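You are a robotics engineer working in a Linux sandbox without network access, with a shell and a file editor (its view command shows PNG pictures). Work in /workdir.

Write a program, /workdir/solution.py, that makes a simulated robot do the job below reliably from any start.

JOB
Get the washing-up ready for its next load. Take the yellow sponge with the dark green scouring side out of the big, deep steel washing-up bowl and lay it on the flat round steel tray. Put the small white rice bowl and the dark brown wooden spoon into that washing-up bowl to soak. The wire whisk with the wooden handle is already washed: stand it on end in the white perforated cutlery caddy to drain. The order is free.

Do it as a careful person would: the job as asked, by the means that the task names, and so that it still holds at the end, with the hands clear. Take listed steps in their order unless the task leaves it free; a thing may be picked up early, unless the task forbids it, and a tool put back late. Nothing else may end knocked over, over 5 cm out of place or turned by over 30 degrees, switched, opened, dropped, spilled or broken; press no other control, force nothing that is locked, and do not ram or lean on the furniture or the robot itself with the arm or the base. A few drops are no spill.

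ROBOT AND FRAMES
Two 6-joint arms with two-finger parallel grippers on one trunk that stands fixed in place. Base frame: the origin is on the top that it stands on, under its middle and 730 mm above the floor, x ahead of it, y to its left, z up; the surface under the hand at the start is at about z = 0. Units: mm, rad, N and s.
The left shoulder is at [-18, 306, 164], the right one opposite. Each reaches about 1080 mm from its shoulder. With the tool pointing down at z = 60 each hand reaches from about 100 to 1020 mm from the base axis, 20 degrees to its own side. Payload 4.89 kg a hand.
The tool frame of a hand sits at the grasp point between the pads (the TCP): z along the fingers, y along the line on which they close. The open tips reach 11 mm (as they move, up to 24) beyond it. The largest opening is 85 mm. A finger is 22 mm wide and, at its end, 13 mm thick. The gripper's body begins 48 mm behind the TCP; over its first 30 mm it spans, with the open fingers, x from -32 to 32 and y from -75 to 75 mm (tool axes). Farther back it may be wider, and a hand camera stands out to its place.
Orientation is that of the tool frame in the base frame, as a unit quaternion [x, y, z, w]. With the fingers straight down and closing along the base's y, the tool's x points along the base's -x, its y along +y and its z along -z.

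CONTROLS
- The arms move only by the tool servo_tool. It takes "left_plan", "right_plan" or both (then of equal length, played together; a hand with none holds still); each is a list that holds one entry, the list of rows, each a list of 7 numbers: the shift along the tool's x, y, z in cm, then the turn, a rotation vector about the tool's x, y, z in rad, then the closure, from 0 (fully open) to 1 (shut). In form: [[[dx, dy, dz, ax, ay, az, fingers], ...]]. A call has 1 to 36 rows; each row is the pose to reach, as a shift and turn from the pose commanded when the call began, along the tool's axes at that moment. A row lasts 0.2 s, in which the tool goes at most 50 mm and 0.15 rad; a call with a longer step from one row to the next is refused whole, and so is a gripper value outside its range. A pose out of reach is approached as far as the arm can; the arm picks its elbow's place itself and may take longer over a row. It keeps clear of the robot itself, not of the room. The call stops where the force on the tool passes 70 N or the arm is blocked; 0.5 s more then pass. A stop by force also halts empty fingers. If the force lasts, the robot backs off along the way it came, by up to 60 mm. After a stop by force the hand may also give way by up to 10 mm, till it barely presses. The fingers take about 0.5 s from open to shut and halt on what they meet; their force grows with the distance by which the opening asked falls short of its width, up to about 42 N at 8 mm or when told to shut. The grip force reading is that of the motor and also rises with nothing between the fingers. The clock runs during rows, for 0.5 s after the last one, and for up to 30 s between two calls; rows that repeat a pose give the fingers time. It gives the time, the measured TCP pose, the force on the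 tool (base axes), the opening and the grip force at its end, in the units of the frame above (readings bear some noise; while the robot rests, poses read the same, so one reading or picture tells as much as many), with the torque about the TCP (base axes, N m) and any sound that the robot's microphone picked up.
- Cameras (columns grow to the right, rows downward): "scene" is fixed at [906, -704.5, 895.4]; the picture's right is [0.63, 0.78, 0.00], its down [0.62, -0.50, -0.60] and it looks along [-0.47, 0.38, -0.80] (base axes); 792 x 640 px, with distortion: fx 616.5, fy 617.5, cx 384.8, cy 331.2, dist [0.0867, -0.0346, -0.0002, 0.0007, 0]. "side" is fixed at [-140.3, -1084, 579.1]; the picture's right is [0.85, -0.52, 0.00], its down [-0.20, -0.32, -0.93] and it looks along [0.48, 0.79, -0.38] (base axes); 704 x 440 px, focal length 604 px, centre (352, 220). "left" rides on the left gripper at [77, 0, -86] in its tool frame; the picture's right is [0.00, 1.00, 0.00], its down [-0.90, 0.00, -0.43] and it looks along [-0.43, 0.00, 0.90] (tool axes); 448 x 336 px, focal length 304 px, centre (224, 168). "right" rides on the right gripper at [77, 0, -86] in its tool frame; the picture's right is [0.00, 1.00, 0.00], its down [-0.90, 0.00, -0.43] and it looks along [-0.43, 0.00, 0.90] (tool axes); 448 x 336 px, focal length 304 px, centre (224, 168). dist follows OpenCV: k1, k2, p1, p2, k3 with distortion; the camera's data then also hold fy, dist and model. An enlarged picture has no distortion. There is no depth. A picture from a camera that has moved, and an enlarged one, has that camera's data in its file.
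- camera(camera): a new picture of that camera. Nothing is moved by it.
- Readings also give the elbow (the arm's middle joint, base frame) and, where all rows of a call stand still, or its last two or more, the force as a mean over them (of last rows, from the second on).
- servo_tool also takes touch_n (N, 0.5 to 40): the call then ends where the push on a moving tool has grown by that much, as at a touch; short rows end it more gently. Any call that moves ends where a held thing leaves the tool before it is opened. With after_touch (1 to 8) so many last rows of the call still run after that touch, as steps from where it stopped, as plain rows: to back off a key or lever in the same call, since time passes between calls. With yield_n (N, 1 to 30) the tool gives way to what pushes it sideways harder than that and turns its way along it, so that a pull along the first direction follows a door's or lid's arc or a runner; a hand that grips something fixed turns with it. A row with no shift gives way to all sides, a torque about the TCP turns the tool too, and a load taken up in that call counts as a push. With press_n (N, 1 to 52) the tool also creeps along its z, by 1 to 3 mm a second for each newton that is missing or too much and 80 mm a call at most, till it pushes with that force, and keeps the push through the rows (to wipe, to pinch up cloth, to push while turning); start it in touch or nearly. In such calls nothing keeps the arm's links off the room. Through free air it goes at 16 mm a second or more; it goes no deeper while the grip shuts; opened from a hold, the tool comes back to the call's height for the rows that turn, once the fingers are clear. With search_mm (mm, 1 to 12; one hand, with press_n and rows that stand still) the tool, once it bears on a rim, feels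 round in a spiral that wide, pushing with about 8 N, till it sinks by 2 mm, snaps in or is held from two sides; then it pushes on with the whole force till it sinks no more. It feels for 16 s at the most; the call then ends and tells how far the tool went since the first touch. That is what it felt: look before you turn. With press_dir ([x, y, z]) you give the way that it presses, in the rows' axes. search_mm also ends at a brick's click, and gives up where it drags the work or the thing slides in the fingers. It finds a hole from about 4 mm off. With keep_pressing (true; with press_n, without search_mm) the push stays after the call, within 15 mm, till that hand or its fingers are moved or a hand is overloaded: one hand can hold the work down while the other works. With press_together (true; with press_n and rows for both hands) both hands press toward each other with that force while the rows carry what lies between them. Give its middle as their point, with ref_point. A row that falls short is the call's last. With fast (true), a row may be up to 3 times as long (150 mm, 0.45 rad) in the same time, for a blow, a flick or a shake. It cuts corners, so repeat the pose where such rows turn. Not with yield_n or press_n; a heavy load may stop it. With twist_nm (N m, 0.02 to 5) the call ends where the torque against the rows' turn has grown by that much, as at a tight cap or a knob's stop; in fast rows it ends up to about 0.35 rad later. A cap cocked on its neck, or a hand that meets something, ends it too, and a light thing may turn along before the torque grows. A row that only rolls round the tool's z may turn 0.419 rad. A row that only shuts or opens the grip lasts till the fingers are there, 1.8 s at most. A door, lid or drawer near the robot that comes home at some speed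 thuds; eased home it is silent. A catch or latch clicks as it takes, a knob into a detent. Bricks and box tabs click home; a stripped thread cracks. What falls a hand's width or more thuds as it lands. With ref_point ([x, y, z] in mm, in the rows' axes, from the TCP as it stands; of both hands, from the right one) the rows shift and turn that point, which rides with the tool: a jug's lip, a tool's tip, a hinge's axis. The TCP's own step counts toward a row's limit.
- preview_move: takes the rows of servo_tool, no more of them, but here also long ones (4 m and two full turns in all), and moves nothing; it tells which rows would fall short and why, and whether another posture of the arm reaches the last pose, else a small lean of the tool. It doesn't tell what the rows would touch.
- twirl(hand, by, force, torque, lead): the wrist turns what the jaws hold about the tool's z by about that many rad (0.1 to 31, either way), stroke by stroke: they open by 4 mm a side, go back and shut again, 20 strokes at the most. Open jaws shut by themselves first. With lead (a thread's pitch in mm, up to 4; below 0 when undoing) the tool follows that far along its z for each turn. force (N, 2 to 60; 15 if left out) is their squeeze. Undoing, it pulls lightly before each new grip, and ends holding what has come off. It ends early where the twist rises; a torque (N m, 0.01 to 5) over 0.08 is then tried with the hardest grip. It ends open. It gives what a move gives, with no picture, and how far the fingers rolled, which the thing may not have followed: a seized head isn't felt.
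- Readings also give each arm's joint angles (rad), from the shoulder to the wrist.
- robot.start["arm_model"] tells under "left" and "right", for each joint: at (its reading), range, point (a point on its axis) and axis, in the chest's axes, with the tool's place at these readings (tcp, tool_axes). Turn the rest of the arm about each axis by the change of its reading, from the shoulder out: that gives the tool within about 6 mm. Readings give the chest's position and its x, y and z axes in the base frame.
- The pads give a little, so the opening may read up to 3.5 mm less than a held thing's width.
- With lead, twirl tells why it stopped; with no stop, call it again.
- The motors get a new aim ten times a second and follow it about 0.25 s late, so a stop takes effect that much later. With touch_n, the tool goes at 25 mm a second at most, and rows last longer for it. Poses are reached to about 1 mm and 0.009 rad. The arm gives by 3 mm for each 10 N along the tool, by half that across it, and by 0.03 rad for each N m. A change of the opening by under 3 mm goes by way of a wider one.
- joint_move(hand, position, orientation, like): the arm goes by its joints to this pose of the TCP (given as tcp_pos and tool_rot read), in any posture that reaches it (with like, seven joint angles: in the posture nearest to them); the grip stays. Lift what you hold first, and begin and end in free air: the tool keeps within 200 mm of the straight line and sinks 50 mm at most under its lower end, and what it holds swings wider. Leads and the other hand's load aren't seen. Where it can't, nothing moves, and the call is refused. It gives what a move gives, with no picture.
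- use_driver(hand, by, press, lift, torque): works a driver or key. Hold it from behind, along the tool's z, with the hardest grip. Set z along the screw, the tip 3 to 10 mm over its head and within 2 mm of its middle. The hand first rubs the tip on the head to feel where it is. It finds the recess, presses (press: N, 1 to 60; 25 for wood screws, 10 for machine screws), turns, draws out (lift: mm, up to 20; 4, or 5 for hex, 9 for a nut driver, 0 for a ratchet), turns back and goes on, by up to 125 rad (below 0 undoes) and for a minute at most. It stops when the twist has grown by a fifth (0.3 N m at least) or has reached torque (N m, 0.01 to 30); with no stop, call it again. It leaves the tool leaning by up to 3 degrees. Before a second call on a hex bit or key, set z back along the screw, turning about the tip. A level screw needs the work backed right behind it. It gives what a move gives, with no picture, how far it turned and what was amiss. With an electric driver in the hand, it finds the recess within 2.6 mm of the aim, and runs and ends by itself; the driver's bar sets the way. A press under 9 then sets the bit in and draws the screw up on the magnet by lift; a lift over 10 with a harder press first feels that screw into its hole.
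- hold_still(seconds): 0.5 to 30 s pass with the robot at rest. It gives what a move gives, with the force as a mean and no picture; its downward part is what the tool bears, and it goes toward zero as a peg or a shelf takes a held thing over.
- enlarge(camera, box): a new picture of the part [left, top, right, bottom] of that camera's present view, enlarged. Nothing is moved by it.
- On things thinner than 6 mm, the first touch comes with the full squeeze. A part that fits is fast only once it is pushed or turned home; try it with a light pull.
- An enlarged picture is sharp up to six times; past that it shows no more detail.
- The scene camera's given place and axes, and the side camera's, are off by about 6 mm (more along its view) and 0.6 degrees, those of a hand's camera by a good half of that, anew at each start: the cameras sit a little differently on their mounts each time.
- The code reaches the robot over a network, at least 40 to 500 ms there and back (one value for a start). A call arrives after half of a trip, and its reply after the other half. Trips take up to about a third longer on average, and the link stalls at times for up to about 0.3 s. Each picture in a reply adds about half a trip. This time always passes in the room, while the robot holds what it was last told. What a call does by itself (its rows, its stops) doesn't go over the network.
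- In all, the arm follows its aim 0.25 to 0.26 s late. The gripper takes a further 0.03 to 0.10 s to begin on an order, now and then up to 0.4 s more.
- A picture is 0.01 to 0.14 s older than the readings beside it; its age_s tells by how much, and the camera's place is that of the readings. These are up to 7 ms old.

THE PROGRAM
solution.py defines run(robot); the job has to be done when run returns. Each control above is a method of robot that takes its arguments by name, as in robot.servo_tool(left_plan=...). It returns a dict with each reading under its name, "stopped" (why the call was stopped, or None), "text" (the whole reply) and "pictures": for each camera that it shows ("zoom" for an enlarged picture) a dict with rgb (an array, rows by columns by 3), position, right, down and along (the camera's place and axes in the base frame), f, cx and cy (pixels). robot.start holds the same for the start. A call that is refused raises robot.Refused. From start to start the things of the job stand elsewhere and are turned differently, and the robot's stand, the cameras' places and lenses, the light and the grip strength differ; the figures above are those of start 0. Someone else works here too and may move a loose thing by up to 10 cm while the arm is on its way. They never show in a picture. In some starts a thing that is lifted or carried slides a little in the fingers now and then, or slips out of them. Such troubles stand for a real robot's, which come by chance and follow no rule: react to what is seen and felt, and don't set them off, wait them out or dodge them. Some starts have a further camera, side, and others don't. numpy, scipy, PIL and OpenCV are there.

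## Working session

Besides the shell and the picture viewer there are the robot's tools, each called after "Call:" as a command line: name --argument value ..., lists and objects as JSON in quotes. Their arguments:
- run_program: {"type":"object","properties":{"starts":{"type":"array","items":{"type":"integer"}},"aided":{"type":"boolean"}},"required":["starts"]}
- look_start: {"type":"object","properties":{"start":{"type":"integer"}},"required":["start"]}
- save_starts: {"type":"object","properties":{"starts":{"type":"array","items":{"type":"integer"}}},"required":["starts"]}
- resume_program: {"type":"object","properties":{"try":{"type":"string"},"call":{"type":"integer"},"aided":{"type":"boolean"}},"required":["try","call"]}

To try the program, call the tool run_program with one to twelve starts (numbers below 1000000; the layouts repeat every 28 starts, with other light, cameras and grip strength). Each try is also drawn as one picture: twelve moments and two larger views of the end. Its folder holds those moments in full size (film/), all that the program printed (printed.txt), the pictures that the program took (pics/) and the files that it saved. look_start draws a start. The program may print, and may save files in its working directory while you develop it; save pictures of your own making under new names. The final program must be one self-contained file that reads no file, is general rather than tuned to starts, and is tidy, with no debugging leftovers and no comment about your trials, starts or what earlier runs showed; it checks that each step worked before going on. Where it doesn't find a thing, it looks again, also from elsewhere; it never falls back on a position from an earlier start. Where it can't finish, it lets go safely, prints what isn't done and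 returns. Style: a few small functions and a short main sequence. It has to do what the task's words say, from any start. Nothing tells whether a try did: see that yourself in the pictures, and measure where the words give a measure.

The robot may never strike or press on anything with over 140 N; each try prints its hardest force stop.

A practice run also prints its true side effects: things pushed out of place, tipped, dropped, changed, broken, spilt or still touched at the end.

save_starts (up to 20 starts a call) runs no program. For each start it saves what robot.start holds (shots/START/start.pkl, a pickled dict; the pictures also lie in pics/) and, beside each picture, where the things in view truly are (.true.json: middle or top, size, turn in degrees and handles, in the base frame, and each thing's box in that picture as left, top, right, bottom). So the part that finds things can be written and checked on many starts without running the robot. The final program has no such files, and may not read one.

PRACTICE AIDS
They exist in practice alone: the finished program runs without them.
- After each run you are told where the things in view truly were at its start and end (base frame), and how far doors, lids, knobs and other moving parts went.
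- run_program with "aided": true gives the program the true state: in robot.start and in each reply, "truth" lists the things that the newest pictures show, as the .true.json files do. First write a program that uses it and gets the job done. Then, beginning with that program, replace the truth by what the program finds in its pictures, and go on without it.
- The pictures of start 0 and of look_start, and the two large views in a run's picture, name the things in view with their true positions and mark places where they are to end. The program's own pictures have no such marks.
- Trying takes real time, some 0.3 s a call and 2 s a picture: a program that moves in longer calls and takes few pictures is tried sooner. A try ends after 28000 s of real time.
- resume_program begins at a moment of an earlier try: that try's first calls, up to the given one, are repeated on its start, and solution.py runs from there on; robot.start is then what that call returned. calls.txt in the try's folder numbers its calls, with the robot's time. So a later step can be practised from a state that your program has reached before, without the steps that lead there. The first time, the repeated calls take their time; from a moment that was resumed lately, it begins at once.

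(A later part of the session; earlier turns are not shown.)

Call:
run_program --starts '[1090,1091,1092,1093,1094,1095,1096,1097,1098,1099,1100,1101]'

```text
start 1090: the program ran to its end; ended at 300 s after 115 calls; force stops 0; side effects: none; picture: runs/056_start1090/film.png
truly, at the start (base frame, mm): scouring sponge middle [645.0, -421.0, 41.0]; round steel tray top [607.0, -61.0, 3.0], turned 93.0 degrees; rice bowl middle [172.0, -222.0, 31.0], turned 118.0 degrees; steel washing bowl top [595.0, -427.0, 3.0], turned -90.0 degrees; wooden eating spoon middle [300.0, -130.0, 4.0], turned -90.0 degrees; wire egg whisk middle [373.0, -131.0, 9.0], turned 86.0 degrees; cutlery caddy top [236.0, -392.0, 2.0], turned 128.0 degrees; steel washing bowl middle [595.0, -407.0, 69.0], turned -90.0 degrees; plastic cup middle [400.0, -650.0, 56.0], turned -90.0 degrees; lid middle [595.0, 355.0, 282.0], turned 90.0 degrees
truly, at the end (base frame, mm): scouring sponge middle [622.0, -63.0, 24.0]; round steel tray top [607.0, -61.0, 3.0], turned 93.0 degrees; rice bowl middle [595.0, -421.0, 35.0], turned 168.0 degrees; steel washing bowl top [595.0, -427.0, 3.0], turned -90.0 degrees; wooden eating spoon middle [597.0, -378.0, 8.0], turned -180.0 degrees; wire egg whisk middle [225.0, -393.0, 92.0], turned 171.0 degrees; cutlery caddy top [236.0, -392.0, 2.0], turned 128.0 degrees; spray bottle trigger middle [198.0, 542.0, 225.0], turned to -0.0 degrees (shut 0.0, open 20.0); cutlery caddy middle [233.0, -388.0, 54.0], turned 127.0 degrees; lid middle [595.0, 355.0, 282.0], turned 90.0 degrees; spray bottle middle [230.0, 560.0, 135.0], turned 30.0 degrees; plastic cup middle [400.0, -650.0, 56.0], turned -90.0 degrees
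truly, parts that move: spray bottle trigger turns from 0 (shut) to 20 (open) degrees: -0 at the start, -0 to -0 on the way, -0 at the end
whisk: the whisk has moved
All done.

start 1091: the program ran to its end; ended at 386 s after 133 calls; force stops 0; side effects: none; picture: runs/056_start1091/film.png
truly, at the start (base frame, mm): scouring sponge middle [645.0, -471.0, 41.0]; round steel tray top [585.0, -150.0, 3.0], turned -90.0 degrees; rice bowl middle [66.0, -169.0, 31.0], turned 118.0 degrees; steel washing bowl top [595.0, -477.0, 3.0], turned -90.0 degrees; wooden eating spoon middle [247.0, -180.0, 4.0], turned -93.0 degrees; wire egg whisk middle [326.0, -262.0, 9.0], turned -80.0 degrees; cutlery caddy top [233.0, -388.0, 2.0], turned 104.0 degrees; cutlery caddy middle [232.0, -383.0, 54.0], turned 103.0 degrees; steel washing bowl middle [595.0, -457.0, 69.0], turned -90.0 degrees; round steel tray middle [585.0, -150.0, 20.0], turned -90.0 degrees; measuring jug middle [500.0, 170.0, 73.0], turned 60.0 degrees; lid middle [595.0, 305.0, 282.0], turned 90.0 degrees; plastic cup middle [400.0, -700.0, 56.0], turned -90.0 degrees
truly, at the end (base frame, mm): scouring sponge middle [594.0, -146.0, 24.0]; round steel tray top [582.0, -151.0, 3.0], turned -90.0 degrees; rice bowl middle [606.0, -473.0, 35.0], turned -177.0 degrees; steel washing bowl top [595.0, -477.0, 3.0], turned -90.0 degrees; wooden eating spoon middle [573.0, -436.0, 7.0], turned -134.0 degrees; wire egg whisk middle [221.0, -387.0, 92.0], turned 65.0 degrees; cutlery caddy top [233.0, -388.0, 2.0], turned 104.0 degrees; spray bottle trigger middle [198.0, 492.0, 225.0], turned to -0.0 degrees (shut 0.0, open 20.0); cutlery caddy middle [232.0, -383.0, 54.0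], turned 103.0 degrees; spray bottle middle [230.0, 510.0, 135.0], turned 30.0 degrees; lid middle [595.0, 305.0, 282.0], turned 90.0 degrees
truly, parts that move: spray bottle trigger turns from 0 (shut) to 20 (open) degrees: -0 at the start, -0 to -0 on the way, -0 at the end
spoon: stopped in row 11 (right hand): the held thing left the tool; the commanded pose is now the measured one
All done.

start 1092: the program ran to its end; ended at 308 s after 123 calls; force stops 0; side effects: none; picture: runs/056_start1092/film.png
truly, at the start (base frame, mm): scouring sponge middle [645.0, -521.0, 41.0]; round steel tray top [585.0, -200.0, 3.0], turned -90.0 degrees; rice bowl middle [65.0, -146.0, 31.0], turned -167.0 degrees; steel washing bowl top [595.0, -527.0, 3.0], turned -90.0 degrees; wooden eating spoon middle [255.0, -431.0, 4.0], turned 45.0 degrees; wire egg whisk middle [388.0, -246.0, 9.0], turned -90.0 degrees; cutlery caddy top [302.0, -214.0, 2.0], turned 67.0 degrees; lid middle [595.0, 255.0, 282.0], turned 90.0 degrees; steel washing bowl middle [595.0, -507.0, 69.0], turned -90.0 degrees; plastic cup middle [400.0, -750.0, 56.0], turned -90.0 degrees; measuring jug middle [500.0, 120.0, 73.0], turned 60.0 degrees; olive oil bottle middle [595.0, 255.0, 144.0], turned 90.0 degrees
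truly, at the end (base frame, mm): scouring sponge middle [594.0, -212.0, 24.0]; round steel tray top [585.0, -200.0, 3.0], turned -90.0 degrees; rice bowl middle [611.0, -507.0, 35.0], turned -12.0 degrees; steel washing bowl top [595.0, -527.0, 3.0], turned -90.0 degrees; wooden eating spoon middle [568.0, -496.0, 8.0], turned 58.0 degrees; wire egg whisk middle [308.0, -216.0, 92.0], turned 10.0 degrees; cutlery caddy top [302.0, -214.0, 2.0], turned 67.0 degrees; spray bottle trigger middle [198.0, 442.0, 225.0], turned to -0.0 degrees (shut 0.0, open 20.0); cutlery caddy middle [304.0, -210.0, 54.0], turned 66.0 degrees; spray bottle middle [230.0, 460.0, 135.0], turned 30.0 degrees; lid middle [595.0, 255.0, 282.0], turned 90.0 degrees; round steel tray middle [585.0, -200.0, 20.0], turned -90.0 degrees
truly, parts that move: spray bottle trigger turns from 0 (shut) to 20 (open) degrees: -0 at the start, -0 to -0 on the way, -0 at the end
bowl: the bowl has moved
whisk: stopped in row 8 (right hand): the held thing left the tool; the commanded pose is now the measured one
All done.

start 1093: the program ran to its end; ended at 309 s after 108 calls; force stops 0; side effects: none; picture: runs/056_start1093/film.png
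truly, at the start (base frame, mm): scouring sponge middle [645.0, -421.0, 41.0]; round steel tray top [585.0, -100.0, 3.0], turned -90.0 degrees; rice bowl middle [130.0, -232.0, 31.0], turned -177.0 degrees; steel washing bowl top [595.0, -427.0, 3.0], turned -90.0 degrees; wooden eating spoon middle [253.0, -43.0, 4.0], turned -132.0 degrees; wire egg whisk middle [380.0, -129.0, 9.0], turned 90.0 degrees; cutlery caddy top [326.0, -461.0, 2.0], turned 69.0 degrees; plastic cup middle [400.0, -650.0, 56.0], turned -90.0 degrees; chopping board middle [516.0, -893.0, 160.0], turned 0.0 degrees; chopping board middle [525.0, -893.0, 160.0], turned 0.0 degrees; measuring jug middle [500.0, 220.0, 73.0], turned 60.0 degrees; cutlery caddy middle [328.0, -456.0, 54.0], turned 68.0 degrees
truly, at the end (base frame, mm): scouring sponge middle [599.0, -102.0, 24.0]; round steel tray top [585.0, -100.0, 3.0], turned -90.0 degrees; rice bowl middle [589.0, -419.0, 35.0], turned -143.0 degrees; steel washing bowl top [595.0, -427.0, 3.0], turned -90.0 degrees; wooden eating spoon middle [607.0, -378.0, 8.0], turned 165.0 degrees; wire egg whisk middle [330.0, -469.0, 92.0], turned 122.0 degrees; spray bottle trigger middle [198.0, 542.0, 225.0], turned to -0.0 degrees (shut 0.0, open 20.0); cutlery caddy middle [335.0, -457.0, 54.0], turned 68.0 degrees; plastic cup middle [400.0, -650.0, 56.0], turned -90.0 degrees; steel washing bowl middle [595.0, -407.0, 69.0], turned -90.0 degrees; spray bottle middle [230.0, 560.0, 135.0], turned 30.0 degrees
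truly, parts that move: spray bottle trigger turns from 0 (shut) to 20 (open) degrees: -0 at the start, -0 to -0 on the way, -0 at the end
bowl: the bowl has moved
All done.

start 1094: the program ran to its end; ended at 253 s after 101 calls; force stops 0; side effects: none; picture: runs/056_start1094/film.png
truly, at the start (base frame, mm): scouring sponge middle [645.0, -421.0, 41.0]; round steel tray top [585.0, -100.0, 3.0], turned -90.0 degrees; rice bowl middle [100.0, -242.0, 31.0], turned -72.0 degrees; steel washing bowl top [595.0, -427.0, 3.0], turned -90.0 degrees; wooden eating spoon middle [300.0, -130.0, 4.0], turned -90.0 degrees; wire egg whisk middle [366.0, -67.0, 9.0], turned 95.0 degrees; cutlery caddy top [365.0, -339.0, 2.0], turned 77.0 degrees; plastic cup middle [400.0, -650.0, 56.0], turned -90.0 degrees; chopping board middle [516.0, -893.0, 160.0], turned 0.0 degrees; chopping board middle [525.0, -893.0, 160.0], turned 0.0 degrees; cutlery caddy middle [366.0, -334.0, 54.0], turned 76.0 degrees; steel washing bowl middle [595.0, -407.0, 69.0], turned -90.0 degrees; round steel tray middle [585.0, -100.0, 20.0], turned -90.0 degrees; measuring jug middle [500.0, 220.0, 73.0], turned 60.0 degrees; lid middle [595.0, 355.0, 282.0], turned 90.0 degrees
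truly, at the end (base frame, mm): scouring sponge middle [601.0, -107.0, 24.0]; round steel tray top [585.0, -100.0, 3.0], turned -90.0 degrees; rice bowl middle [587.0, -436.0, 38.0], turned -77.0 degrees; steel washing bowl top [595.0, -427.0, 3.0], turned -90.0 degrees; wooden eating spoon middle [623.0, -417.0, 7.0], turned 161.0 degrees; wire egg whisk middle [364.0, -347.0, 92.0], turned 138.0 degrees; cutlery caddy top [365.0, -339.0, 2.0], turned 77.0 degrees; spray bottle trigger middle [198.0, 542.0, 225.0], turned to -0.0 degrees (shut 0.0, open 20.0); cutlery caddy middle [366.0, -334.0, 54.0], turned 76.0 degrees; steel washing bowl middle [595.0, -407.0, 69.0], turned -90.0 degrees; lid middle [595.0, 355.0, 282.0], turned 90.0 degrees; spray bottle middle [230.0, 560.0, 135.0], turned 30.0 degrees; plastic cup middle [400.0, -650.0, 56.0], turned -90.0 degrees
truly, parts that move: spray bottle trigger turns from 0 (shut) to 20 (open) degrees: -0 at the start, -0 to -0 on the way, -0 at the end
spoon: stopped in row 13 (right hand): the held thing left the tool; the commanded pose is now the measured one
All done.

start 1095: the program ran to its end; ended at 309 s after 117 calls; force stops 0; side effects: none; picture: runs/056_start1095/film.png
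truly, at the start (base frame, mm): scouring sponge middle [595.0, -471.0, 41.0]; round steel tray top [672.0, -106.0, 3.0], turned 87.0 degrees; rice bowl middle [52.0, -181.0, 31.0], turned -123.0 degrees; steel washing bowl top [545.0, -477.0, 3.0], turned -90.0 degrees; wooden eating spoon middle [242.0, -255.0, 4.0], turned 121.0 degrees; wire egg whisk middle [420.0, -79.0, 9.0], turned 76.0 degrees; cutlery caddy top [304.0, -473.0, 2.0], turned 135.0 degrees; steel washing bowl middle [545.0, -457.0, 69.0], turned -90.0 degrees; lid middle [545.0, 305.0, 282.0], turned 90.0 degrees; measuring jug middle [450.0, 170.0, 73.0], turned 60.0 degrees; cutlery caddy middle [300.0, -470.0, 54.0], turned 134.0 degrees
truly, at the end (base frame, mm): scouring sponge middle [683.0, -109.0, 24.0]; round steel tray top [671.0, -106.0, 3.0], turned 87.0 degrees; rice bowl middle [555.0, -457.0, 35.0], turned -35.0 degrees; steel washing bowl top [545.0, -477.0, 3.0], turned -90.0 degrees; wooden eating spoon middle [514.0, -456.0, 8.0], turned 90.0 degrees; wire egg whisk middle [296.0, -471.0, 92.0], turned -45.0 degrees; cutlery caddy top [304.0, -473.0, 2.0], turned 135.0 degrees; spray bottle trigger middle [148.0, 492.0, 225.0], turned to -0.0 degrees (shut 0.0, open 20.0); cutlery caddy middle [300.0, -470.0, 54.0], turned 134.0 degrees; steel washing bowl middle [545.0, -457.0, 69.0], turned -90.0 degrees; lid middle [545.0, 305.0, 282.0], turned 90.0 degrees; plastic cup middle [350.0, -700.0, 56.0], turned -90.0 degrees; spray bottle middle [180.0, 510.0, 135.0], turned 30.0 degrees
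truly, parts that move: spray bottle trigger turns from 0 (shut) to 20 (open) degrees: -0 at the start, -0 to -0 on the way, -0 at the end
All done.

start 1096: the program ran to its end; ended at 288 s after 99 calls; force stops 0; side effects: none; picture: runs/056_start1096/film.png
truly, at the start (base frame, mm): scouring sponge middle [645.0, -471.0, 41.0]; round steel tray top [605.0, -99.0, 3.0], turned -1.0 degrees; rice bowl middle [76.0, -248.0, 31.0], turned 82.0 degrees; steel washing bowl top [595.0, -477.0, 3.0], turned -90.0 degrees; wooden eating spoon middle [199.0, -315.0, 4.0], turned 92.0 degrees; wire egg whisk middle [358.0, -190.0, 9.0], turned -82.0 degrees; cutlery caddy top [294.0, -438.0, 2.0], turned 123.0 degrees; cutlery caddy middle [291.0, -434.0, 54.0], turned 122.0 degrees; measuring jug middle [500.0, 170.0, 73.0], turned 60.0 degrees; plastic cup middle [400.0, -700.0, 56.0], turned -90.0 degrees; steel washing bowl middle [595.0, -457.0, 69.0], turned -90.0 degrees; round steel tray middle [605.0, -99.0, 20.0], turned -1.0 degrees; olive oil bottle middle [595.0, 305.0, 144.0], turned 90.0 degrees
truly, at the end (base frame, mm): scouring sponge middle [620.0, -102.0, 24.0]; round steel tray top [605.0, -99.0, 3.0], turned -1.0 degrees; rice bowl middle [610.0, -466.0, 35.0], turned 92.0 degrees; steel washing bowl top [595.0, -477.0, 3.0], turned -90.0 degrees; wooden eating spoon middle [568.0, -461.0, 8.0], turned 69.0 degrees; wire egg whisk middle [287.0, -440.0, 92.0], turned -175.0 degrees; cutlery caddy top [294.0, -438.0, 2.0], turned 123.0 degrees; cutlery caddy middle [291.0, -434.0, 54.0], turned 122.0 degrees; spray bottle middle [230.0, 510.0, 135.0], turned 30.0 degrees; steel washing bowl middle [595.0,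 -457.0, 69.0], turned -90.0 degrees; plastic cup middle [400.0, -700.0, 56.0], turned -90.0 degrees
All done.

start 1097: the program ran to its end; ended at 307 s after 114 calls; force stops 0; side effects: none; picture: runs/056_start1097/film.png
truly, at the start (base frame, mm): scouring sponge middle [645.0, -421.0, 41.0]; round steel tray top [585.0, -100.0, 3.0], turned -90.0 degrees; rice bowl middle [40.0, -192.0, 31.0], turned 89.0 degrees; steel washing bowl top [595.0, -427.0, 3.0], turned -90.0 degrees; wooden eating spoon middle [244.0, -141.0, 4.0], turned 112.0 degrees; wire egg whisk middle [404.0, -67.0, 9.0], turned 88.0 degrees; cutlery caddy top [291.0, -355.0, 2.0], turned -179.0 degrees; plastic cup middle [400.0, -650.0, 56.0], turned -90.0 degrees; steel washing bowl middle [595.0, -407.0, 69.0], turned -90.0 degrees; chopping board middle [515.0, -893.0, 160.0], turned 0.0 degrees; chopping board middle [525.0, -893.0, 160.0], turned 0.0 degrees; cutlery caddy middle [286.0, -355.0, 54.0], turned 180.0 degrees; round steel tray middle [585.0, -100.0, 20.0], turned -90.0 degrees
truly, at the end (base frame, mm): scouring sponge middle [598.0, -103.0, 24.0]; round steel tray top [585.0, -100.0, 3.0], turned -90.0 degrees; rice bowl middle [603.0, -401.0, 35.0], turned -138.0 degrees; steel washing bowl top [595.0, -427.0, 3.0], turned -90.0 degrees; wooden eating spoon middle [570.0, -420.0, 8.0], turned 105.0 degrees; wire egg whisk middle [292.0, -370.0, 92.0], turned 74.0 degrees; cutlery caddy top [291.0, -355.0, 2.0], turned -179.0 degrees; cutlery caddy middle [286.0, -355.0, 54.0], turned 180.0 degrees; steel washing bowl middle [595.0, -407.0, 69.0], turned -90.0 degrees
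whisk: the whisk has moved
All done.

start 1098: the program ran to its end; ended at 294 s after 109 calls; force stops 0; side effects: none; picture: runs/056_start1098/film.png
truly, at the start (base frame, mm): scouring sponge middle [645.0, -521.0, 41.0]; round steel tray top [585.0, -200.0, 3.0], turned -90.0 degrees; rice bowl middle [132.0, -210.0, 31.0], turned 57.0 degrees; steel washing bowl top [595.0, -527.0, 3.0], turned -90.0 degrees; wooden eating spoon middle [300.0, -230.0, 4.0], turned -90.0 degrees; wire egg whisk middle [388.0, -246.0, 9.0], turned -90.0 degrees; cutlery caddy top [248.0, -518.0, 2.0], turned -8.0 degrees; steel washing bowl middle [595.0, -507.0, 69.0], turned -90.0 degrees; cutlery caddy middle [253.0, -519.0, 54.0], turned -9.0 degrees; measuring jug middle [500.0, 120.0, 73.0], turned 60.0 degrees; round steel tray middle [585.0, -200.0, 20.0], turned -90.0 degrees; plastic cup middle [400.0, -750.0, 56.0], turned -90.0 degrees; olive oil bottle middle [595.0, 255.0, 144.0], turned 90.0 degrees; mug middle [780.0, 82.0, 48.0], turned -90.0 degrees
truly, at the end (base frame, mm): scouring sponge middle [593.0, -197.0, 24.0]; round steel tray top [582.0, -201.0, 3.0], turned -90.0 degrees; rice bowl middle [600.0, -519.0, 35.0], turned 124.0 degrees; steel washing bowl top [595.0, -527.0, 3.0], turned -90.0 degrees; wooden eating spoon middle [577.0, -481.0, 8.0], turned -135.0 degrees; wire egg whisk middle [241.0, -517.0, 92.0], turned 74.0 degrees; cutlery caddy top [244.0, -516.0, 2.0], turned -9.0 degrees; cutlery caddy middle [249.0, -517.0, 54.0], turned -10.0 degrees; plastic cup middle [400.0, -750.0, 56.0], turned -90.0 degrees; steel washing bowl middle [595.0, -507.0, 69.0], turned -90.0 degrees
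bowl: the bowl has moved
All done.

start 1099: the program ran to its end; ended at 309 s after 117 calls; force stops 0; side effects: none; picture: runs/056_start1099/film.png
truly, at the start (base frame, mm): scouring sponge middle [645.0, -421.0, 41.0]; round steel tray top [585.0, -100.0, 3.0], turned -90.0 degrees; rice bowl middle [19.0, -241.0, 31.0], turned 88.0 degrees; steel washing bowl top [595.0, -427.0, 3.0], turned -90.0 degrees; wooden eating spoon middle [322.0, -226.0, 4.0], turned 148.0 degrees; wire egg whisk middle [163.0, -89.0, 9.0], turned -90.0 degrees; cutlery caddy top [256.0, -389.0, 2.0], turned 45.0 degrees; plastic cup middle [400.0, -650.0, 56.0], turned -90.0 degrees; steel washing bowl middle [595.0, -407.0, 69.0], turned -90.0 degrees; cutlery caddy middle [259.0, -386.0, 54.0], turned 44.0 degrees; round steel tray middle [585.0, -100.0, 20.0], turned -90.0 degrees
truly, at the end (base frame, mm): scouring sponge middle [599.0, -102.0, 24.0]; round steel tray top [585.0, -100.0, 3.0], turned -90.0 degrees; rice bowl middle [610.0, -397.0, 35.0], turned 167.0 degrees; steel washing bowl top [595.0, -427.0, 3.0], turned -90.0 degrees; wooden eating spoon middle [573.0, -425.0, 8.0], turned 120.0 degrees; wire egg whisk middle [250.0, -392.0, 92.0], turned -13.0 degrees; cutlery caddy top [256.0, -389.0, 2.0], turned 45.0 degrees; spray bottle trigger middle [198.0, 542.0, 225.0], turned to -0.0 degrees (shut 0.0, open 20.0); cutlery caddy middle [259.0, -385.0, 54.0], turned 44.0 degrees; spray bottle middle [230.0, 560.0, 135.0], turned 30.0 degrees; plastic cup middle [400.0, -650.0, 56.0], turned -90.0 degrees; steel washing bowl middle [595.0, -407.0, 69.0], turned -90.0 degrees
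truly, parts that move: spray bottle trigger turns from 0 (shut) to 20 (open) degrees: -0 at the start, -0 to -0 on the way, -0 at the end
All done.

start 1100: the program ran to its end; ended at 300 s after 116 calls; force stops 0; side effects: none; picture: runs/056_start1100/film.png
truly, at the start (base frame, mm): scouring sponge middle [645.0, -421.0, 41.0]; round steel tray top [712.0, -62.0, 3.0], turned 84.0 degrees; rice bowl middle [130.0, -239.0, 31.0], turned 119.0 degrees; steel washing bowl top [595.0, -427.0, 3.0], turned -90.0 degrees; wooden eating spoon middle [349.0, -57.0, 4.0], turned -89.0 degrees; wire egg whisk middle [476.0, -43.0, 9.0], turned -117.0 degrees; cutlery caddy top [343.0, -236.0, 2.0], turned -111.0 degrees; plastic cup middle [400.0, -650.0, 56.0], turned -90.0 degrees; round steel tray middle [712.0, -62.0, 20.0], turned 84.0 degrees; steel washing bowl middle [595.0, -407.0, 69.0], turned -90.0 degrees; measuring jug middle [500.0, 220.0, 73.0], turned 60.0 degrees; cutlery caddy middle [341.0, -241.0, 54.0], turned -112.0 degrees; lid middle [595.0, 355.0, 282.0], turned 90.0 degrees; chopping board middle [515.0, -893.0, 160.0], turned 0.0 degrees; chopping board middle [525.0, -893.0, 160.0], turned 0.0 degrees
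truly, at the end (base frame, mm): scouring sponge middle [724.0, -68.0, 24.0]; round steel tray top [712.0, -62.0, 3.0], turned 84.0 degrees; rice bowl middle [595.0, -417.0, 35.0], turned 121.0 degrees; steel washing bowl top [595.0, -426.0, 3.0], turned -90.0 degrees; wooden eating spoon middle [600.0, -376.0, 8.0], turned 180.0 degrees; wire egg whisk middle [340.0, -238.0, 92.0], turned -147.0 degrees; cutlery caddy top [342.0, -235.0, 2.0], turned -111.0 degrees; cutlery caddy middle [340.0, -240.0, 54.0], turned -112.0 degrees; lid middle [595.0, 355.0, 282.0], turned 90.0 degrees; spray bottle middle [230.0, 560.0, 135.0], turned 30.0 degrees; steel washing bowl middle [595.0, -406.0, 69.0], turned -90.0 degrees
All done.

start 1101: the program ran to its end; ended at 257 s after 100 calls; force stops 0; side effects: none; picture: runs/056_start1101/film.png
truly, at the start (base frame, mm): scouring sponge middle [645.0, -421.0, 41.0]; round steel tray top [585.0, -100.0, 3.0], turned -90.0 degrees; rice bowl middle [144.0, -167.0, 31.0], turned -39.0 degrees; steel washing bowl top [595.0, -427.0, 3.0], turned -90.0 degrees; wooden eating spoon middle [300.0, -130.0, 4.0], turned -90.0 degrees; wire egg whisk middle [289.0, 24.0, 9.0], turned 179.0 degrees; cutlery caddy top [288.0, -349.0, 2.0], turned 105.0 degrees; plastic cup middle [400.0, -650.0, 56.0], turned -90.0 degrees; chopping board middle [515.0, -893.0, 160.0], turned 0.0 degrees; chopping board middle [525.0, -893.0, 160.0], turned 0.0 degrees; round steel tray middle [585.0, -100.0, 20.0], turned -90.0 degrees; measuring jug middle [500.0, 220.0, 73.0], turned 60.0 degrees; steel washing bowl middle [595.0, -407.0, 69.0], turned -90.0 degrees; lid middle [595.0, 355.0, 282.0], turned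 90.0 degrees; board stand middle [538.0, -888.0, 39.0], turned -90.0 degrees
truly, at the end (base frame, mm): scouring sponge middle [600.0, -102.0, 24.0]; round steel tray top [585.0, -100.0, 3.0], turned -90.0 degrees; rice bowl middle [599.0, -414.0, 35.0], turned 31.0 degrees; steel washing bowl top [595.0, -423.0, 3.0], turned -90.0 degrees; wooden eating spoon middle [581.0, -375.0, 8.0], turned -150.0 degrees; wire egg whisk middle [286.0, -356.0, 92.0], turned -52.0 degrees; cutlery caddy top [293.0, -354.0, 2.0], turned 103.0 degrees; spray bottle trigger middle [198.0, 542.0, 225.0], turned to -0.0 degrees (shut 0.0, open 20.0); cutlery caddy middle [292.0, -349.0, 54.0], turned 102.0 degrees; lid middle [595.0, 355.0, 282.0], turned 90.0 degrees; spray bottle middle [230.0, 560.0, 135.0], turned 30.0 degrees; steel washing bowl middle [595.0, -403.0, 69.0], turned -90.0 degrees; plastic cup middle [400.0, -650.0, 56.0], turned -90.0 degrees
truly, parts that move: spray bottle trigger turns from 0 (shut) to 20 (open) degrees: -0 at the start, -0 to -0 on the way, -0 at the end
All done.
```

```bash
cd /workdir && cmp solution.py old/solution_v13.py && echo same && wc solution.py && ls runs | tail -15 && ls runs/056_start1094 runs/056_start1094/film && cat mont.py
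```

```text
same
 1226  8027 62468 solution.py
055_start1075
055_start1077
055_start1078
056_start1090
056_start1091
056_start1092
056_start1093
056_start1094
056_start1095
056_start1096
056_start1097
056_start1098
056_start1099
056_start1100
056_start1101
runs/056_start1094:
calls.txt
film
film.png
pics
printed.txt
solution.py

runs/056_start1094/film:
00_0s.png
01_24s.png
02_40s.png
03_63s.png
04_79s.png
05_97s.png
06_116s.png
07_141s.png
08_161s.png
09_195s.png
10_219s.png
11_253s.png
import sys
from PIL import Image, ImageDraw
def mont(files,out,cols=3,w=600,labels=None):
    ims=[Image.open(f).convert('RGB') if isinstance(f,str) else Image.fromarray(f) for f in files]
    ims=[im.resize((w,int(im.height*w/im.width)),Image.LANCZOS) for im in ims]
    h=max(im.height for im in ims); rows=(len(ims)+cols-1)//cols
    W=Image.new('RGB',(w*cols,h*rows))
    for i,im in enumerate(ims):
        lab=labels[i] if labels else (files[i][-28:] if isinstance(files[i],str) else str(i))
        ImageDraw.Draw(im).text((3,3),lab,fill=(255,0,255))
        W.paste(im,(w*(i%cols),h*(i//cols)))
    W.save(out,quality=88)
if __name__=='__main__':
    mont(sys.argv[4:],sys.argv[1],int(sys.argv[2]),int(sys.argv[3]))
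```

```bash
cd /workdir && sed -n 1,420p solution.py
```

```text
"""Get the washing-up ready: sponge onto the tray, spoon and rice bowl into the basin, whisk into the caddy.

The right hand does the work. It finds each thing in its pictures, chooses a grasp and a resting place that keep
the arm clear of everything else, and looks again afterwards. Units are mm, rad and N; poses are 4 x 4 matrices.
"""
from collections import Counter, namedtuple
from contextlib import suppress
from functools import cache, cached_property
from itertools import product

import cv2
import numpy as np
from scipy.fft import fft2, ifft2
from scipy.optimize import approx_fprime, least_squares
from scipy.spatial.transform import Rotation

X, Y, Z = np.eye(3)
DESTINATION = {'sponge': 'tray', 'spoon': 'basin', 'bowl': 'basin', 'whisk': 'caddy'}
BYSTANDERS = ('jug', 'cup')


class Retry(Exception):
    """A step did not go as planned; the things have to be looked at again."""


class Stuck(Retry):
    """A thing does not show or cannot be got at; that may change once the others have been moved."""


# ---------------------------------------------------------------- geometry

def frame(origin, x=X, z=Z):
    """The pose at origin with this z axis and its x axis as near to x as can be."""
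    z = unit(z)
    y = unit(np.cross(z, x))
    pose = np.eye(4)
    pose[:3] = np.column_stack([np.cross(y, z), y, z, origin])
    return pose


def shift(x=0.0, y=0.0, z=0.0):
    pose = np.eye(4)
    pose[:3, 3] = x, y, z
    return pose


def turn(axis, degrees):
    pose = np.eye(4)
    pose[:3, :3] = cv2.Rodrigues(axis * np.radians(degrees))[0]
    return pose


def length(v):
    return np.sqrt(dot(v, v))


def unit(v):
    return v / (length(v)[..., None] + 1e-12)


def dot(a, b):
    return np.einsum('...i,...i', a, b)


def placed(pose, points):
    """Points given in a pose's axes (or in those of many poses), in the base frame."""
    return points @ np.swapaxes(pose[..., :3, :3], -1, -2) + pose[..., None, :3, 3]


def segment_distance(points, a, b):
    along = np.clip(dot(points - a, b - a) / dot(b - a, b - a), 0, 1)
    return length(points - a - along[..., None] * (b - a))


def circle(radius, count, z=0.0):
    angle = np.linspace(0, 2 * np.pi, count, endpoint=False)
    return np.column_stack([radius * np.cos(angle), radius * np.sin(angle), np.full(count, z)])


# ---------------------------------------------------------------- the shapes of the things

# Each shape is a profile of (radius, z) swept round the z axis, or round a core of half these sizes in x and y.
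# Vessels stand on their z = 0 and leave out their floors. The fitting may be anywhere on the basin's wall; the
# caddy's ledge makes room for its hook, the jug's for its handle. The spoon and the whisk run along z from the end
# of the handle, with x up; the standing whisk may lean any way. The sponge runs along x and is green toward -y.
PROFILES = {
    'basin': [(129, 3), (152, 139), (167, 139), (167, 130), (156, 128), (131, 3)],
    'fitting': [(110, 20), (110, 72), (126, 72)],
    'tray': [(122, 12), (142, 41), (149, 41), (135, 12)],
    'caddy': [(3, 3), (4, 107), (18, 107), (10, 103), (7, 3)],
    'bowl': [(30, 0), (33, 9), (50, 24), (62, 44), (68, 61), (63, 61), (46, 27)],
    'jug': [(45, 0), (62, 40), (100, 50), (100, 146), (0, 146)],
    'cup': [(38, 0), (48, 114), (0, 114)],
    'spoon': [(5, 0), (4, 150), (13, 168), (13, 186), (4, 200)],
    'whisk': [(7, 0), (9, 45), (7, 85), (3, 86), (3, 104), (10, 140), (9, 178)],
    'standing whisk': [(30, 107), (60, 165), (40, 182), (0, 184)],
    'sponge': [(-4, -36), (12, -36), (12, 36), (-4, 36)],
}
CORES = {'caddy': (30, 30), 'sponge': (46, 4)}
BORDER = 250


@cache
def distance_table(name):
    drawing = np.ones((3 * BORDER, 3 * BORDER), np.uint8)
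    cv2.polylines(drawing, [np.array(PROFILES[name], np.int32) + BORDER], False, 0)
    return cv2.distanceTransform(drawing, cv2.DIST_L2, cv2.DIST_MASK_PRECISE)


def radius_round(points, core):
    out = np.abs(points) - core
    return length(np.maximum(out, 0)) + np.minimum(np.maximum(out[..., 0], out[..., 1]), 0)


def distance_to(name, pose, points):
    """How far points are from the surface of a thing."""
    local = (points - pose[:3, 3]) @ pose[:3, :3]
    radius = radius_round(local[..., :2], CORES.get(name, 0))
    row, column = (np.clip(value + BORDER + 0.5, 0, 3 * BORDER - 1).astype(int) for value in (local[..., 2], radius))
    return distance_table(name)[row, column]


def stands(whisk):
    return abs(whisk[2, 2]) > 0.7


def lies_flat(sponge):
    return abs(sponge[2, 1]) > 0.7


@cache
def balls_of(name):
    """Balls (x, y, z, radius) that cover a thing that can be carried."""
    radius, z = np.transpose(PROFILES[name])
    if name == 'bowl':
        return np.array([(*point, 4) for r, h in zip(radius[1:5], z[1:5]) for point in circle(r - 3, 20, h - 3)])
    if name == 'sponge':
        return np.array([(x, 0, h, 15) for x, h in product(range(-44, 45, 22), (-22, 0, 22))])
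    return np.array([(0, 0, h, np.interp(h, z, radius)) for h in np.linspace(5, z[-1] - 7, 22)])


# ---------------------------------------------------------------- the right arm and the room it needs

SHOULDER = np.array([60.0, -420.0, 164.0])
UPPER_ARM, FOREARM, SIDEWAYS, WRIST, HAND = 425.0, 392.0, 134.0, 100.0, 242.0
JOINT_LOW = np.array([-2.0, -0.85, 0.35, -1.05, 0.45, -2.95])
JOINT_HIGH = np.array([2.4, 1.85, 2.78, 4.6, 2.7, 2.95])
MAST = [(0 * Z, 35 * Z, 56), (95 * (Z - X), 95 * Z + 55 * X, 40), (100 * Z, 1000 * Z - 210 * X, 24)]
COMPASS = circle(1, 16)
NO_LOAD = np.zeros((0, 4))


def headings(angle):
    zero = np.zeros_like(angle)
    return np.stack([np.cos(angle), np.sin(angle), zero], -1), np.stack([-np.sin(angle), np.cos(angle), zero], -1)


def joints_of(poses):
    """The six joint angles for tool poses, elbow up; NaN where a pose is out of reach."""
    x, z = poses[..., :3, 0], poses[..., :3, 2]
    wrist = poses[..., :3, 3] - HAND * z - SHOULDER
    with np.errstate(invalid='ignore'):
        pan = np.arctan2(wrist[..., 1], wrist[..., 0]) - np.arcsin(SIDEWAYS / length(wrist[..., :2]))
        ahead, side = headings(pan)
        link = unit(np.cross(z, side))
        out, up = dot(wrist - WRIST * link, ahead), (wrist - WRIST * link)[..., 2]
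        bend = np.arccos((out ** 2 + up ** 2 - UPPER_ARM ** 2 - FOREARM ** 2) / (2 * UPPER_ARM * FOREARM))
        lift = np.arctan2(out, up) - np.arctan2(FOREARM * np.sin(bend), UPPER_ARM + FOREARM * np.cos(bend))
        pitch = lift + bend - np.arctan2(-link[..., 2], dot(link, ahead))
        roll = np.arctan2(dot(x, np.cross(link, z)), -dot(x, link))
        return np.stack([pan, lift, bend, pitch, np.arccos(dot(z, side)), roll], -1)


def skeleton(joints):
    """For rows of joint angles: the shoulder's axis, the elbow, the forearm's end, the wrist link and the tool."""
    lift, bend, pitch, swing, roll = joints.T[1:, :, None]
    ahead, side = headings(joints[:, 0])
    elbow = SHOULDER + UPPER_ARM * (np.sin(lift) * ahead + np.cos(lift) * Z)
    end = elbow + FOREARM * (np.sin(lift + bend) * ahead + np.cos(lift + bend) * Z)
    link = np.cos(lift + bend - pitch) * ahead - np.sin(lift + bend - pitch) * Z
    z = np.cos(swing) * side + np.sin(swing) * np.cross(side, link)
    x = np.sin(roll) * np.cross(link, z) - np.cos(roll) * link
    tool = np.tile(np.eye(4), (len(joints), 1, 1))
    tool[:, :3] = np.stack([x, np.cross(z, x), z, end + SIDEWAYS * side + WRIST * link + HAND * z], -1)
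    return side, elbow, end, link, tool


def own_links(side, elbow):
    """The arm's base, shoulder and upper arm as (end, end, radius)."""
    return [(SHOULDER * (1, 1, 0), SHOULDER, 75), (SHOULDER, SHOULDER + 145 * side, 65),
            (SHOULDER + 138 * side, elbow + 138 * side, 55)]


def tip_reach(gap):
    """How far the fingertips stand beyond the TCP at this opening."""
    return np.sqrt(57 ** 2 - (gap / 2 - 5) ** 2) - 33


@cache
def hand_balls(gap):
    """Balls (x, y, z, radius) in the tool's axes that cover the hand; the first twelve are the pads."""
    tip = tip_reach(gap)
    pads = [(x, s * (gap / 2 + 6.5), tip - back, 6.5) for s, x, back in product((-1, 1), (-5, 5), (6, 18, 30))]
    knuckles = [(0, s * (gap / 2 + 17), tip - 52, 15) for s in (-1, 1)]
    links = [(x, s * (69 - k), -43 - 9 * k, 8) for s, x, k in product((-1, 1), (-6, 6), range(6))]
    body = [(0, 0, -72, 27), (0, -18, -82, 28), (0, 18, -82, 28), (0, 0, -95, 37), (0, -48, -88, 14), (0, 48, -88, 14),
            (-42, 0, -100, 24), (81, 0, -101, 23), (55, 0, -118, 15)]
    wrist = [(0, 0, -back, 42 if back < 200 else 47) for back in range(122, 273, 25)]
    return np.array(pads + knuckles + links + body + wrist)


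def straight(a, b, step=40.0):
    """Poses from a (left out) to b along a line, in steps that a row may take."""
    twist = Rotation.from_matrix(a[:3, :3].T @ b[:3, :3]).as_rotvec()
    count = int(max(length(b[:3, 3] - a[:3, 3]) / step, length(twist) / 0.12)) + 1
    share = np.linspace(0, 1, count + 1)[1:, None]
    poses = np.tile(np.eye(4), (count, 1, 1))
    poses[:, :3, :3] = a[:3, :3] @ Rotation.from_rotvec(share * twist).as_matrix()
    poses[:, :3, 3] = a[:3, 3] + share * (b[:3, 3] - a[:3, 3])
    return poses


def swung(a, b):
    """Poses from a (left out) to b with the joints turning evenly, in steps that a row may take."""
    ends = joints_of(np.array([a, b]))
    if np.isnan(ends).any():
        return straight(a, b)
    poses = skeleton(np.linspace(*ends, 301))[-1]
    turns = Rotation.from_matrix(np.swapaxes(poses[:-1, :3, :3], 1, 2) @ poses[1:, :3, :3]).magnitude()
    rows = np.cumsum(np.maximum(length(np.diff(poses[:, :3, 3], axis=0)) / 36, turns / 0.11))
    return poses[1:][np.minimum(np.searchsorted(rows, np.linspace(0, rows[-1], int(rows[-1]) + 2)[1:]), 299)]


def tucked(pose):
    """The pose with the same heading of the arm in which the hand hangs close to the shoulder."""
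    pan, *_, roll = joints_of(pose)
    return skeleton(np.array([[pan, -0.7, 2.1, 1.4, np.pi / 2, roll]]))[-1][0]


def lowest(poses, load=NO_LOAD):
    """The height of the lowest point of the hand and its load."""
    balls = np.vstack([hand_balls(40), load])
    return (placed(poses, balls[:, :3])[..., 2] - balls[:, 3]).min(axis=-1)


class Room:
    """What the arm has to keep clear of: the things, save the one that it is handling, and the robot itself."""

    def __init__(self, things, handled=None):
        self.things = {'standing whisk' if name == 'whisk' and stands(pose) else name: pose
                       for name, pose in things.items() if name != handled}
        if 'basin' in self.things and handled != 'sponge':
            self.things['fitting'] = things['basin']
        extents = [COMPASS @ SHOULDER + 100, COMPASS @ Z + 50]
        for name, pose in things.items():
            radius, z = np.transpose(PROFILES[name])
            if name not in BYSTANDERS:
                extents += list(placed(pose, np.outer(z, Z)) @ COMPASS.T + radius[:, None] + max(CORES.get(name, [0])))
        self.extent = np.max(extents, axis=0)
        self.middle = 2 * (self.extent @ COMPASS)[:2] / len(COMPASS)

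    def clutter_height(self, points):
        """How high other things may stand: the farther outside the area that the job's things take up, the higher."""
        outside = (points @ COMPASS.T - self.extent).max(axis=-1)
        return np.interp(outside, (40, 100, 180, 260), (0, 130, 150, 300))

    def clearance(self, points):
        """How far each of these points is from the nearest thing, up to 99."""
        distances = [distance_to(name, pose, points) for name, pose in self.things.items()]
        return np.min([np.full(points.shape[:-1], 99), *distances], axis=0)

    def hides(self, points, eye):
        """For each of these points, whether a thing stands between it and the eye (or each of many eyes)."""
        return self.clearance(np.linspace(points, eye + 0 * points, 70)[4:]).min(axis=0) < 5

    def margins(self, poses, gap, load):
        """For each tool pose, the free distances of the arm and of its load (balls in the tool's axes) from each
        thing, from the table and from the robot; -99 where the pose is out of reach."""
        joints = joints_of(poses.reshape(-1, 4, 4))
        reached = np.all((joints > JOINT_LOW) & (joints < JOINT_HIGH), axis=1)
        side, elbow, end, link, tool = (part[:, None] for part in skeleton(joints[reached]))
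        hand, steps = hand_balls(gap), np.linspace(0, 1, 5)[:, None]
        arm = np.concatenate([placed(tool[:, 0], hand[:, :3]), end + (175 * steps - 20) * side,
                              end + SIDEWAYS * side + (80 * steps - 30) * link], axis=1)
        radii, fore = np.r_[hand[:, 3], np.full(10, 47)], len(hand) - 4
        margins = [(arm[..., 2] - radii - self.clutter_height(arm))[:, 12:],
                   segment_distance(arm[:, :fore], elbow, end) - radii[:fore] - 55,
                   segment_distance(elbow + steps * (end - elbow), *MAST[-1][:2]) - 100]
        margins += [distance_to(name, pose, SHOULDER + 142 * side - 55 * Z * (name == 'caddy')) - 52
                    for name, pose in self.things.items()]
        for points, sizes, respect in ((arm, radii, 22), (placed(tool[:, 0], load[:, :3]), load[:, 3], 0)):
            margins += [distance_to(name, pose, points) - sizes for name, pose in self.things.items()]
            margins += [segment_distance(points, a, b) - sizes - radius - respect
                        for a, b, radius in own_links(side, elbow)]
            margins += [segment_distance(points, a, b) - sizes - radius for a, b, radius in MAST]
        free = np.full((len(joints), len(margins)), -99.0)
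        free[reached] = np.column_stack([margin.min(axis=1, initial=99) for margin in margins])
        return free.reshape(*poses.shape[:-2], -1)

    def cost(self, path, gap, load=NO_LOAD, sliding=False):
        """What it costs to pass things so closely along a path of poses (or of stacks of poses).
        What slides may keep touching what it touches at first."""
        margins = self.margins(np.asarray(path), gap, load)
        free = margins.min(axis=0) + sliding * np.clip(5 - margins[0], 0, 20)
        return np.where(free < 2, np.inf, np.interp(free, (2, 6, 10, 14, 18), (85, 29, 13, 3, 0))).sum(axis=-1)

    def route(self, start, goal, gap, load=NO_LOAD):
        """The lowest clear way between two poses in free air."""
        detours = [], [frame((480, -330, 380), -X, -Z)], [tucked(start), tucked(goal)]
        rises = sorted(product((0, 50, 110, 200), repeat=2), key=sum)
        needed = np.minimum(self.margins(np.array([start, goal]), gap, load).min(axis=0) - 4, 12)
        floor = min(lowest(start, load), lowest(goal, load), 200) - 15
        for detour, (up, down) in product(detours, rises):
            stops = [shift(z=up) @ start, *detour, shift(z=down) @ goal]
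            way = np.concatenate([straight(start, stops[0]), *map(swung, stops, stops[1:]), straight(stops[-1], goal)])
            if np.all(self.margins(way, gap, load) >= needed) and lowest(way, load).min() > floor:
                return way
        raise Retry('no clear way for the arm')


# ---------------------------------------------------------------- how to take a thing and where to put it

FLOOR = 3.0
BACK_EDGE = -100.0
CARRY_HEIGHT = 170.0
HALF_THICKNESS = {'spoon': 3.0, 'whisk': 8.5}
# How far a vessel may be pushed aside, and how far off its middle and how high the shut hand meets its inner wall.
NUDGE = 29.0
INNER_WALLS = {'basin': (137, 142), 'tray': (120, 44), 'caddy': (20, 101)}

# The tool's pose in the axes of the held thing, the opening to come with, what speaks against it, the opening to
# close to, and how the closing fingers move the thing.
Grasp = namedtuple('Grasp', 'pose gap cost squeeze twist', defaults=(0, np.eye(4)))
# What speaks against it, the grasp, and the tool's pose at which to let go.
Plan = namedtuple('Plan', 'cost grasp end')
NO_PLAN = Plan(np.inf, None, None)


def cheapest(plans):
    return min(plans, key=lambda plan: plan.cost)


def tool_for(grasp, pose):
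    """Where the tool has to be to close on a thing that lies at this pose."""
    return pose @ grasp.twist @ grasp.pose


def pinches(name, places, pitches, gap, skew=0):
    """Grasps across a lying spoon or whisk, with the fingertips just above what it lies on.
    The places along it and the pitches of the hand each come with their cost."""
    for along, pitch, spin in product(places, pitches, (0, 180)):
        tool = shift(z=along) @ turn(Y, pitch) @ frame(np.zeros(3), Z, -X) @ turn(Z, spin) @ shift(z=6 - tip_reach(gap))
        tips = placed(tool, hand_balls(gap)[:12, :3])[:, 0].min() - 6.5
        cost = places[along] + pitches[pitch] + abs(skew) / 2
        yield Grasp(shift(x=1 - HALF_THICKNESS[name] - tips) @ tool, gap, cost,
                    twist=shift(z=along) @ turn(X, skew) @ shift(z=-along))


def rim_grasps(bowl):
    """Grasps on the bowl's rim. It would fall toward the hand, so the side away from the table's edge is the best."""
    for angle, lean, spin in product(range(0, 360, 15), (10, 2, 22), (0, 180)):
        tool = turn(Z, angle) @ shift(61, 0, 47) @ turn(Y, lean) @ frame(np.zeros(3), Y, -Z) @ turn(Z, spin)
        from_edge = (bowl @ turn(Z, angle) @ shift(x=100))[0, 3] - BACK_EDGE
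        yield Grasp(tool @ shift(z=-12), 36, abs(lean - 10) + 0.4 * max(0, 200 - from_edge))


def grasps_of(name, pose):
    """The ways to take a thing. The whisk is best taken by its neck, so that it can be stood on its handle."""
    if name == 'spoon':
        return [*pinches(name, {115: 0, 95: 2, 135: 2, 75: 12, 55: 36, 35: 60},
                         {0: 0, -12: 6, 12: 6, -24: 16, 24: 16, -36: 32, 36: 32}, 28)]
    if name == 'whisk':
        return [*pinches(name, {96: 0}, {-45: 0, -38: 5, -52: 3}, 24),
                *pinches(name, {30: 150, 45: 155}, {35: 0, 45: 4, 25: 5, 15: 14, 0: 30}, 34)]
    if name == 'bowl':
        return [*rim_grasps(pose)]
    top, gap, squeeze, rolls = frame((0, 0, 39), X, -Z), 60, 12, [0]
    if lies_flat(pose):
        top = frame(np.zeros(3), X, -Y * np.sign(pose[2, 1])) @ shift(z=-6)
        gap, squeeze, rolls = 85, 55, [0, -8, 8, -16, 16]
    return [Grasp(shift(x=along) @ top @ turn(Z, spin) @ turn(X, roll) @ turn(Y, pitch) @ shift(y=roll / 3), gap,
                  abs(along) / 2 + abs(pitch) + abs(roll), squeeze)
            for along, pitch, roll, spin in product((0, -12, 12, -24, 24), (0, -15, 15), rolls, (0, 180))]


def resting_places(name, things):
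    """Places as (pose of the thing from which it is felt down, cost); the high ones are for a crowded basin."""
    vessel = shift(z=FLOOR) @ things[DESTINATION[name]]
    for yaw in range(0, 360, 15):
        there = vessel @ turn(Z, yaw)
        if name == 'spoon':
            spots = (28, 3, 0), (42, 3, 12), (14, 3, 30), (62, 80, 200)
            for (aside, height, cost), side, pitch in product(spots, (-1, 1), (0, -12, 12, -24)):
                middle = there @ shift(0, side * aside, height + 95 * abs(np.sin(np.radians(pitch))))
                over_bowl = np.interp(length((middle - things.get('bowl', np.eye(4)))[:2, 3]), (60, 95), (300, 0))
                yield middle @ turn(Y, -pitch) @ frame((-100, 0, 0), Z, X), cost + abs(pitch) + over_bowl
        elif name == 'bowl':
            for (aside, height, cost), spin in product(((34, 0, 0), (24, 0, 10), (34, 16, 90)), range(0, 360, 20)):
                yield there @ shift(aside, 0, height) @ turn(Z, spin), cost
        elif name == 'whisk':
            yield from ((there @ end, 0) for end in (shift(x=-7), shift(z=178) @ turn(X, 180)))
        elif lies_flat(things[name]):
            yield there @ shift(z=14) @ turn(X, 90 * np.sign(things[name][2, 1])), 0
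        else:
            yield there @ shift(y=-35) @ turn(X, -50) @ shift(y=-16, z=36), 0


def withdrawn(name, tool):
    """Where the open hand goes before it rises. It turns upright to let a leaning sponge slide off the finger."""
    if name == 'sponge' and abs(tool[2, 1]) > 0.5:
        side = np.sign(tool[2, 1])
        return tool @ shift(0, -12 * side, -8) @ turn(X, 30 * side)
    return tool @ shift(z=-45) if name == 'whisk' else tool


def raised(tool, load=NO_LOAD):
    """The pose above this one (or above each of many) at which the hand and its load pass over everything."""
    high = tool.copy()
    high[..., 2, 3] += np.maximum(CARRY_HEIGHT - lowest(tool, load), 20)
    return high
```

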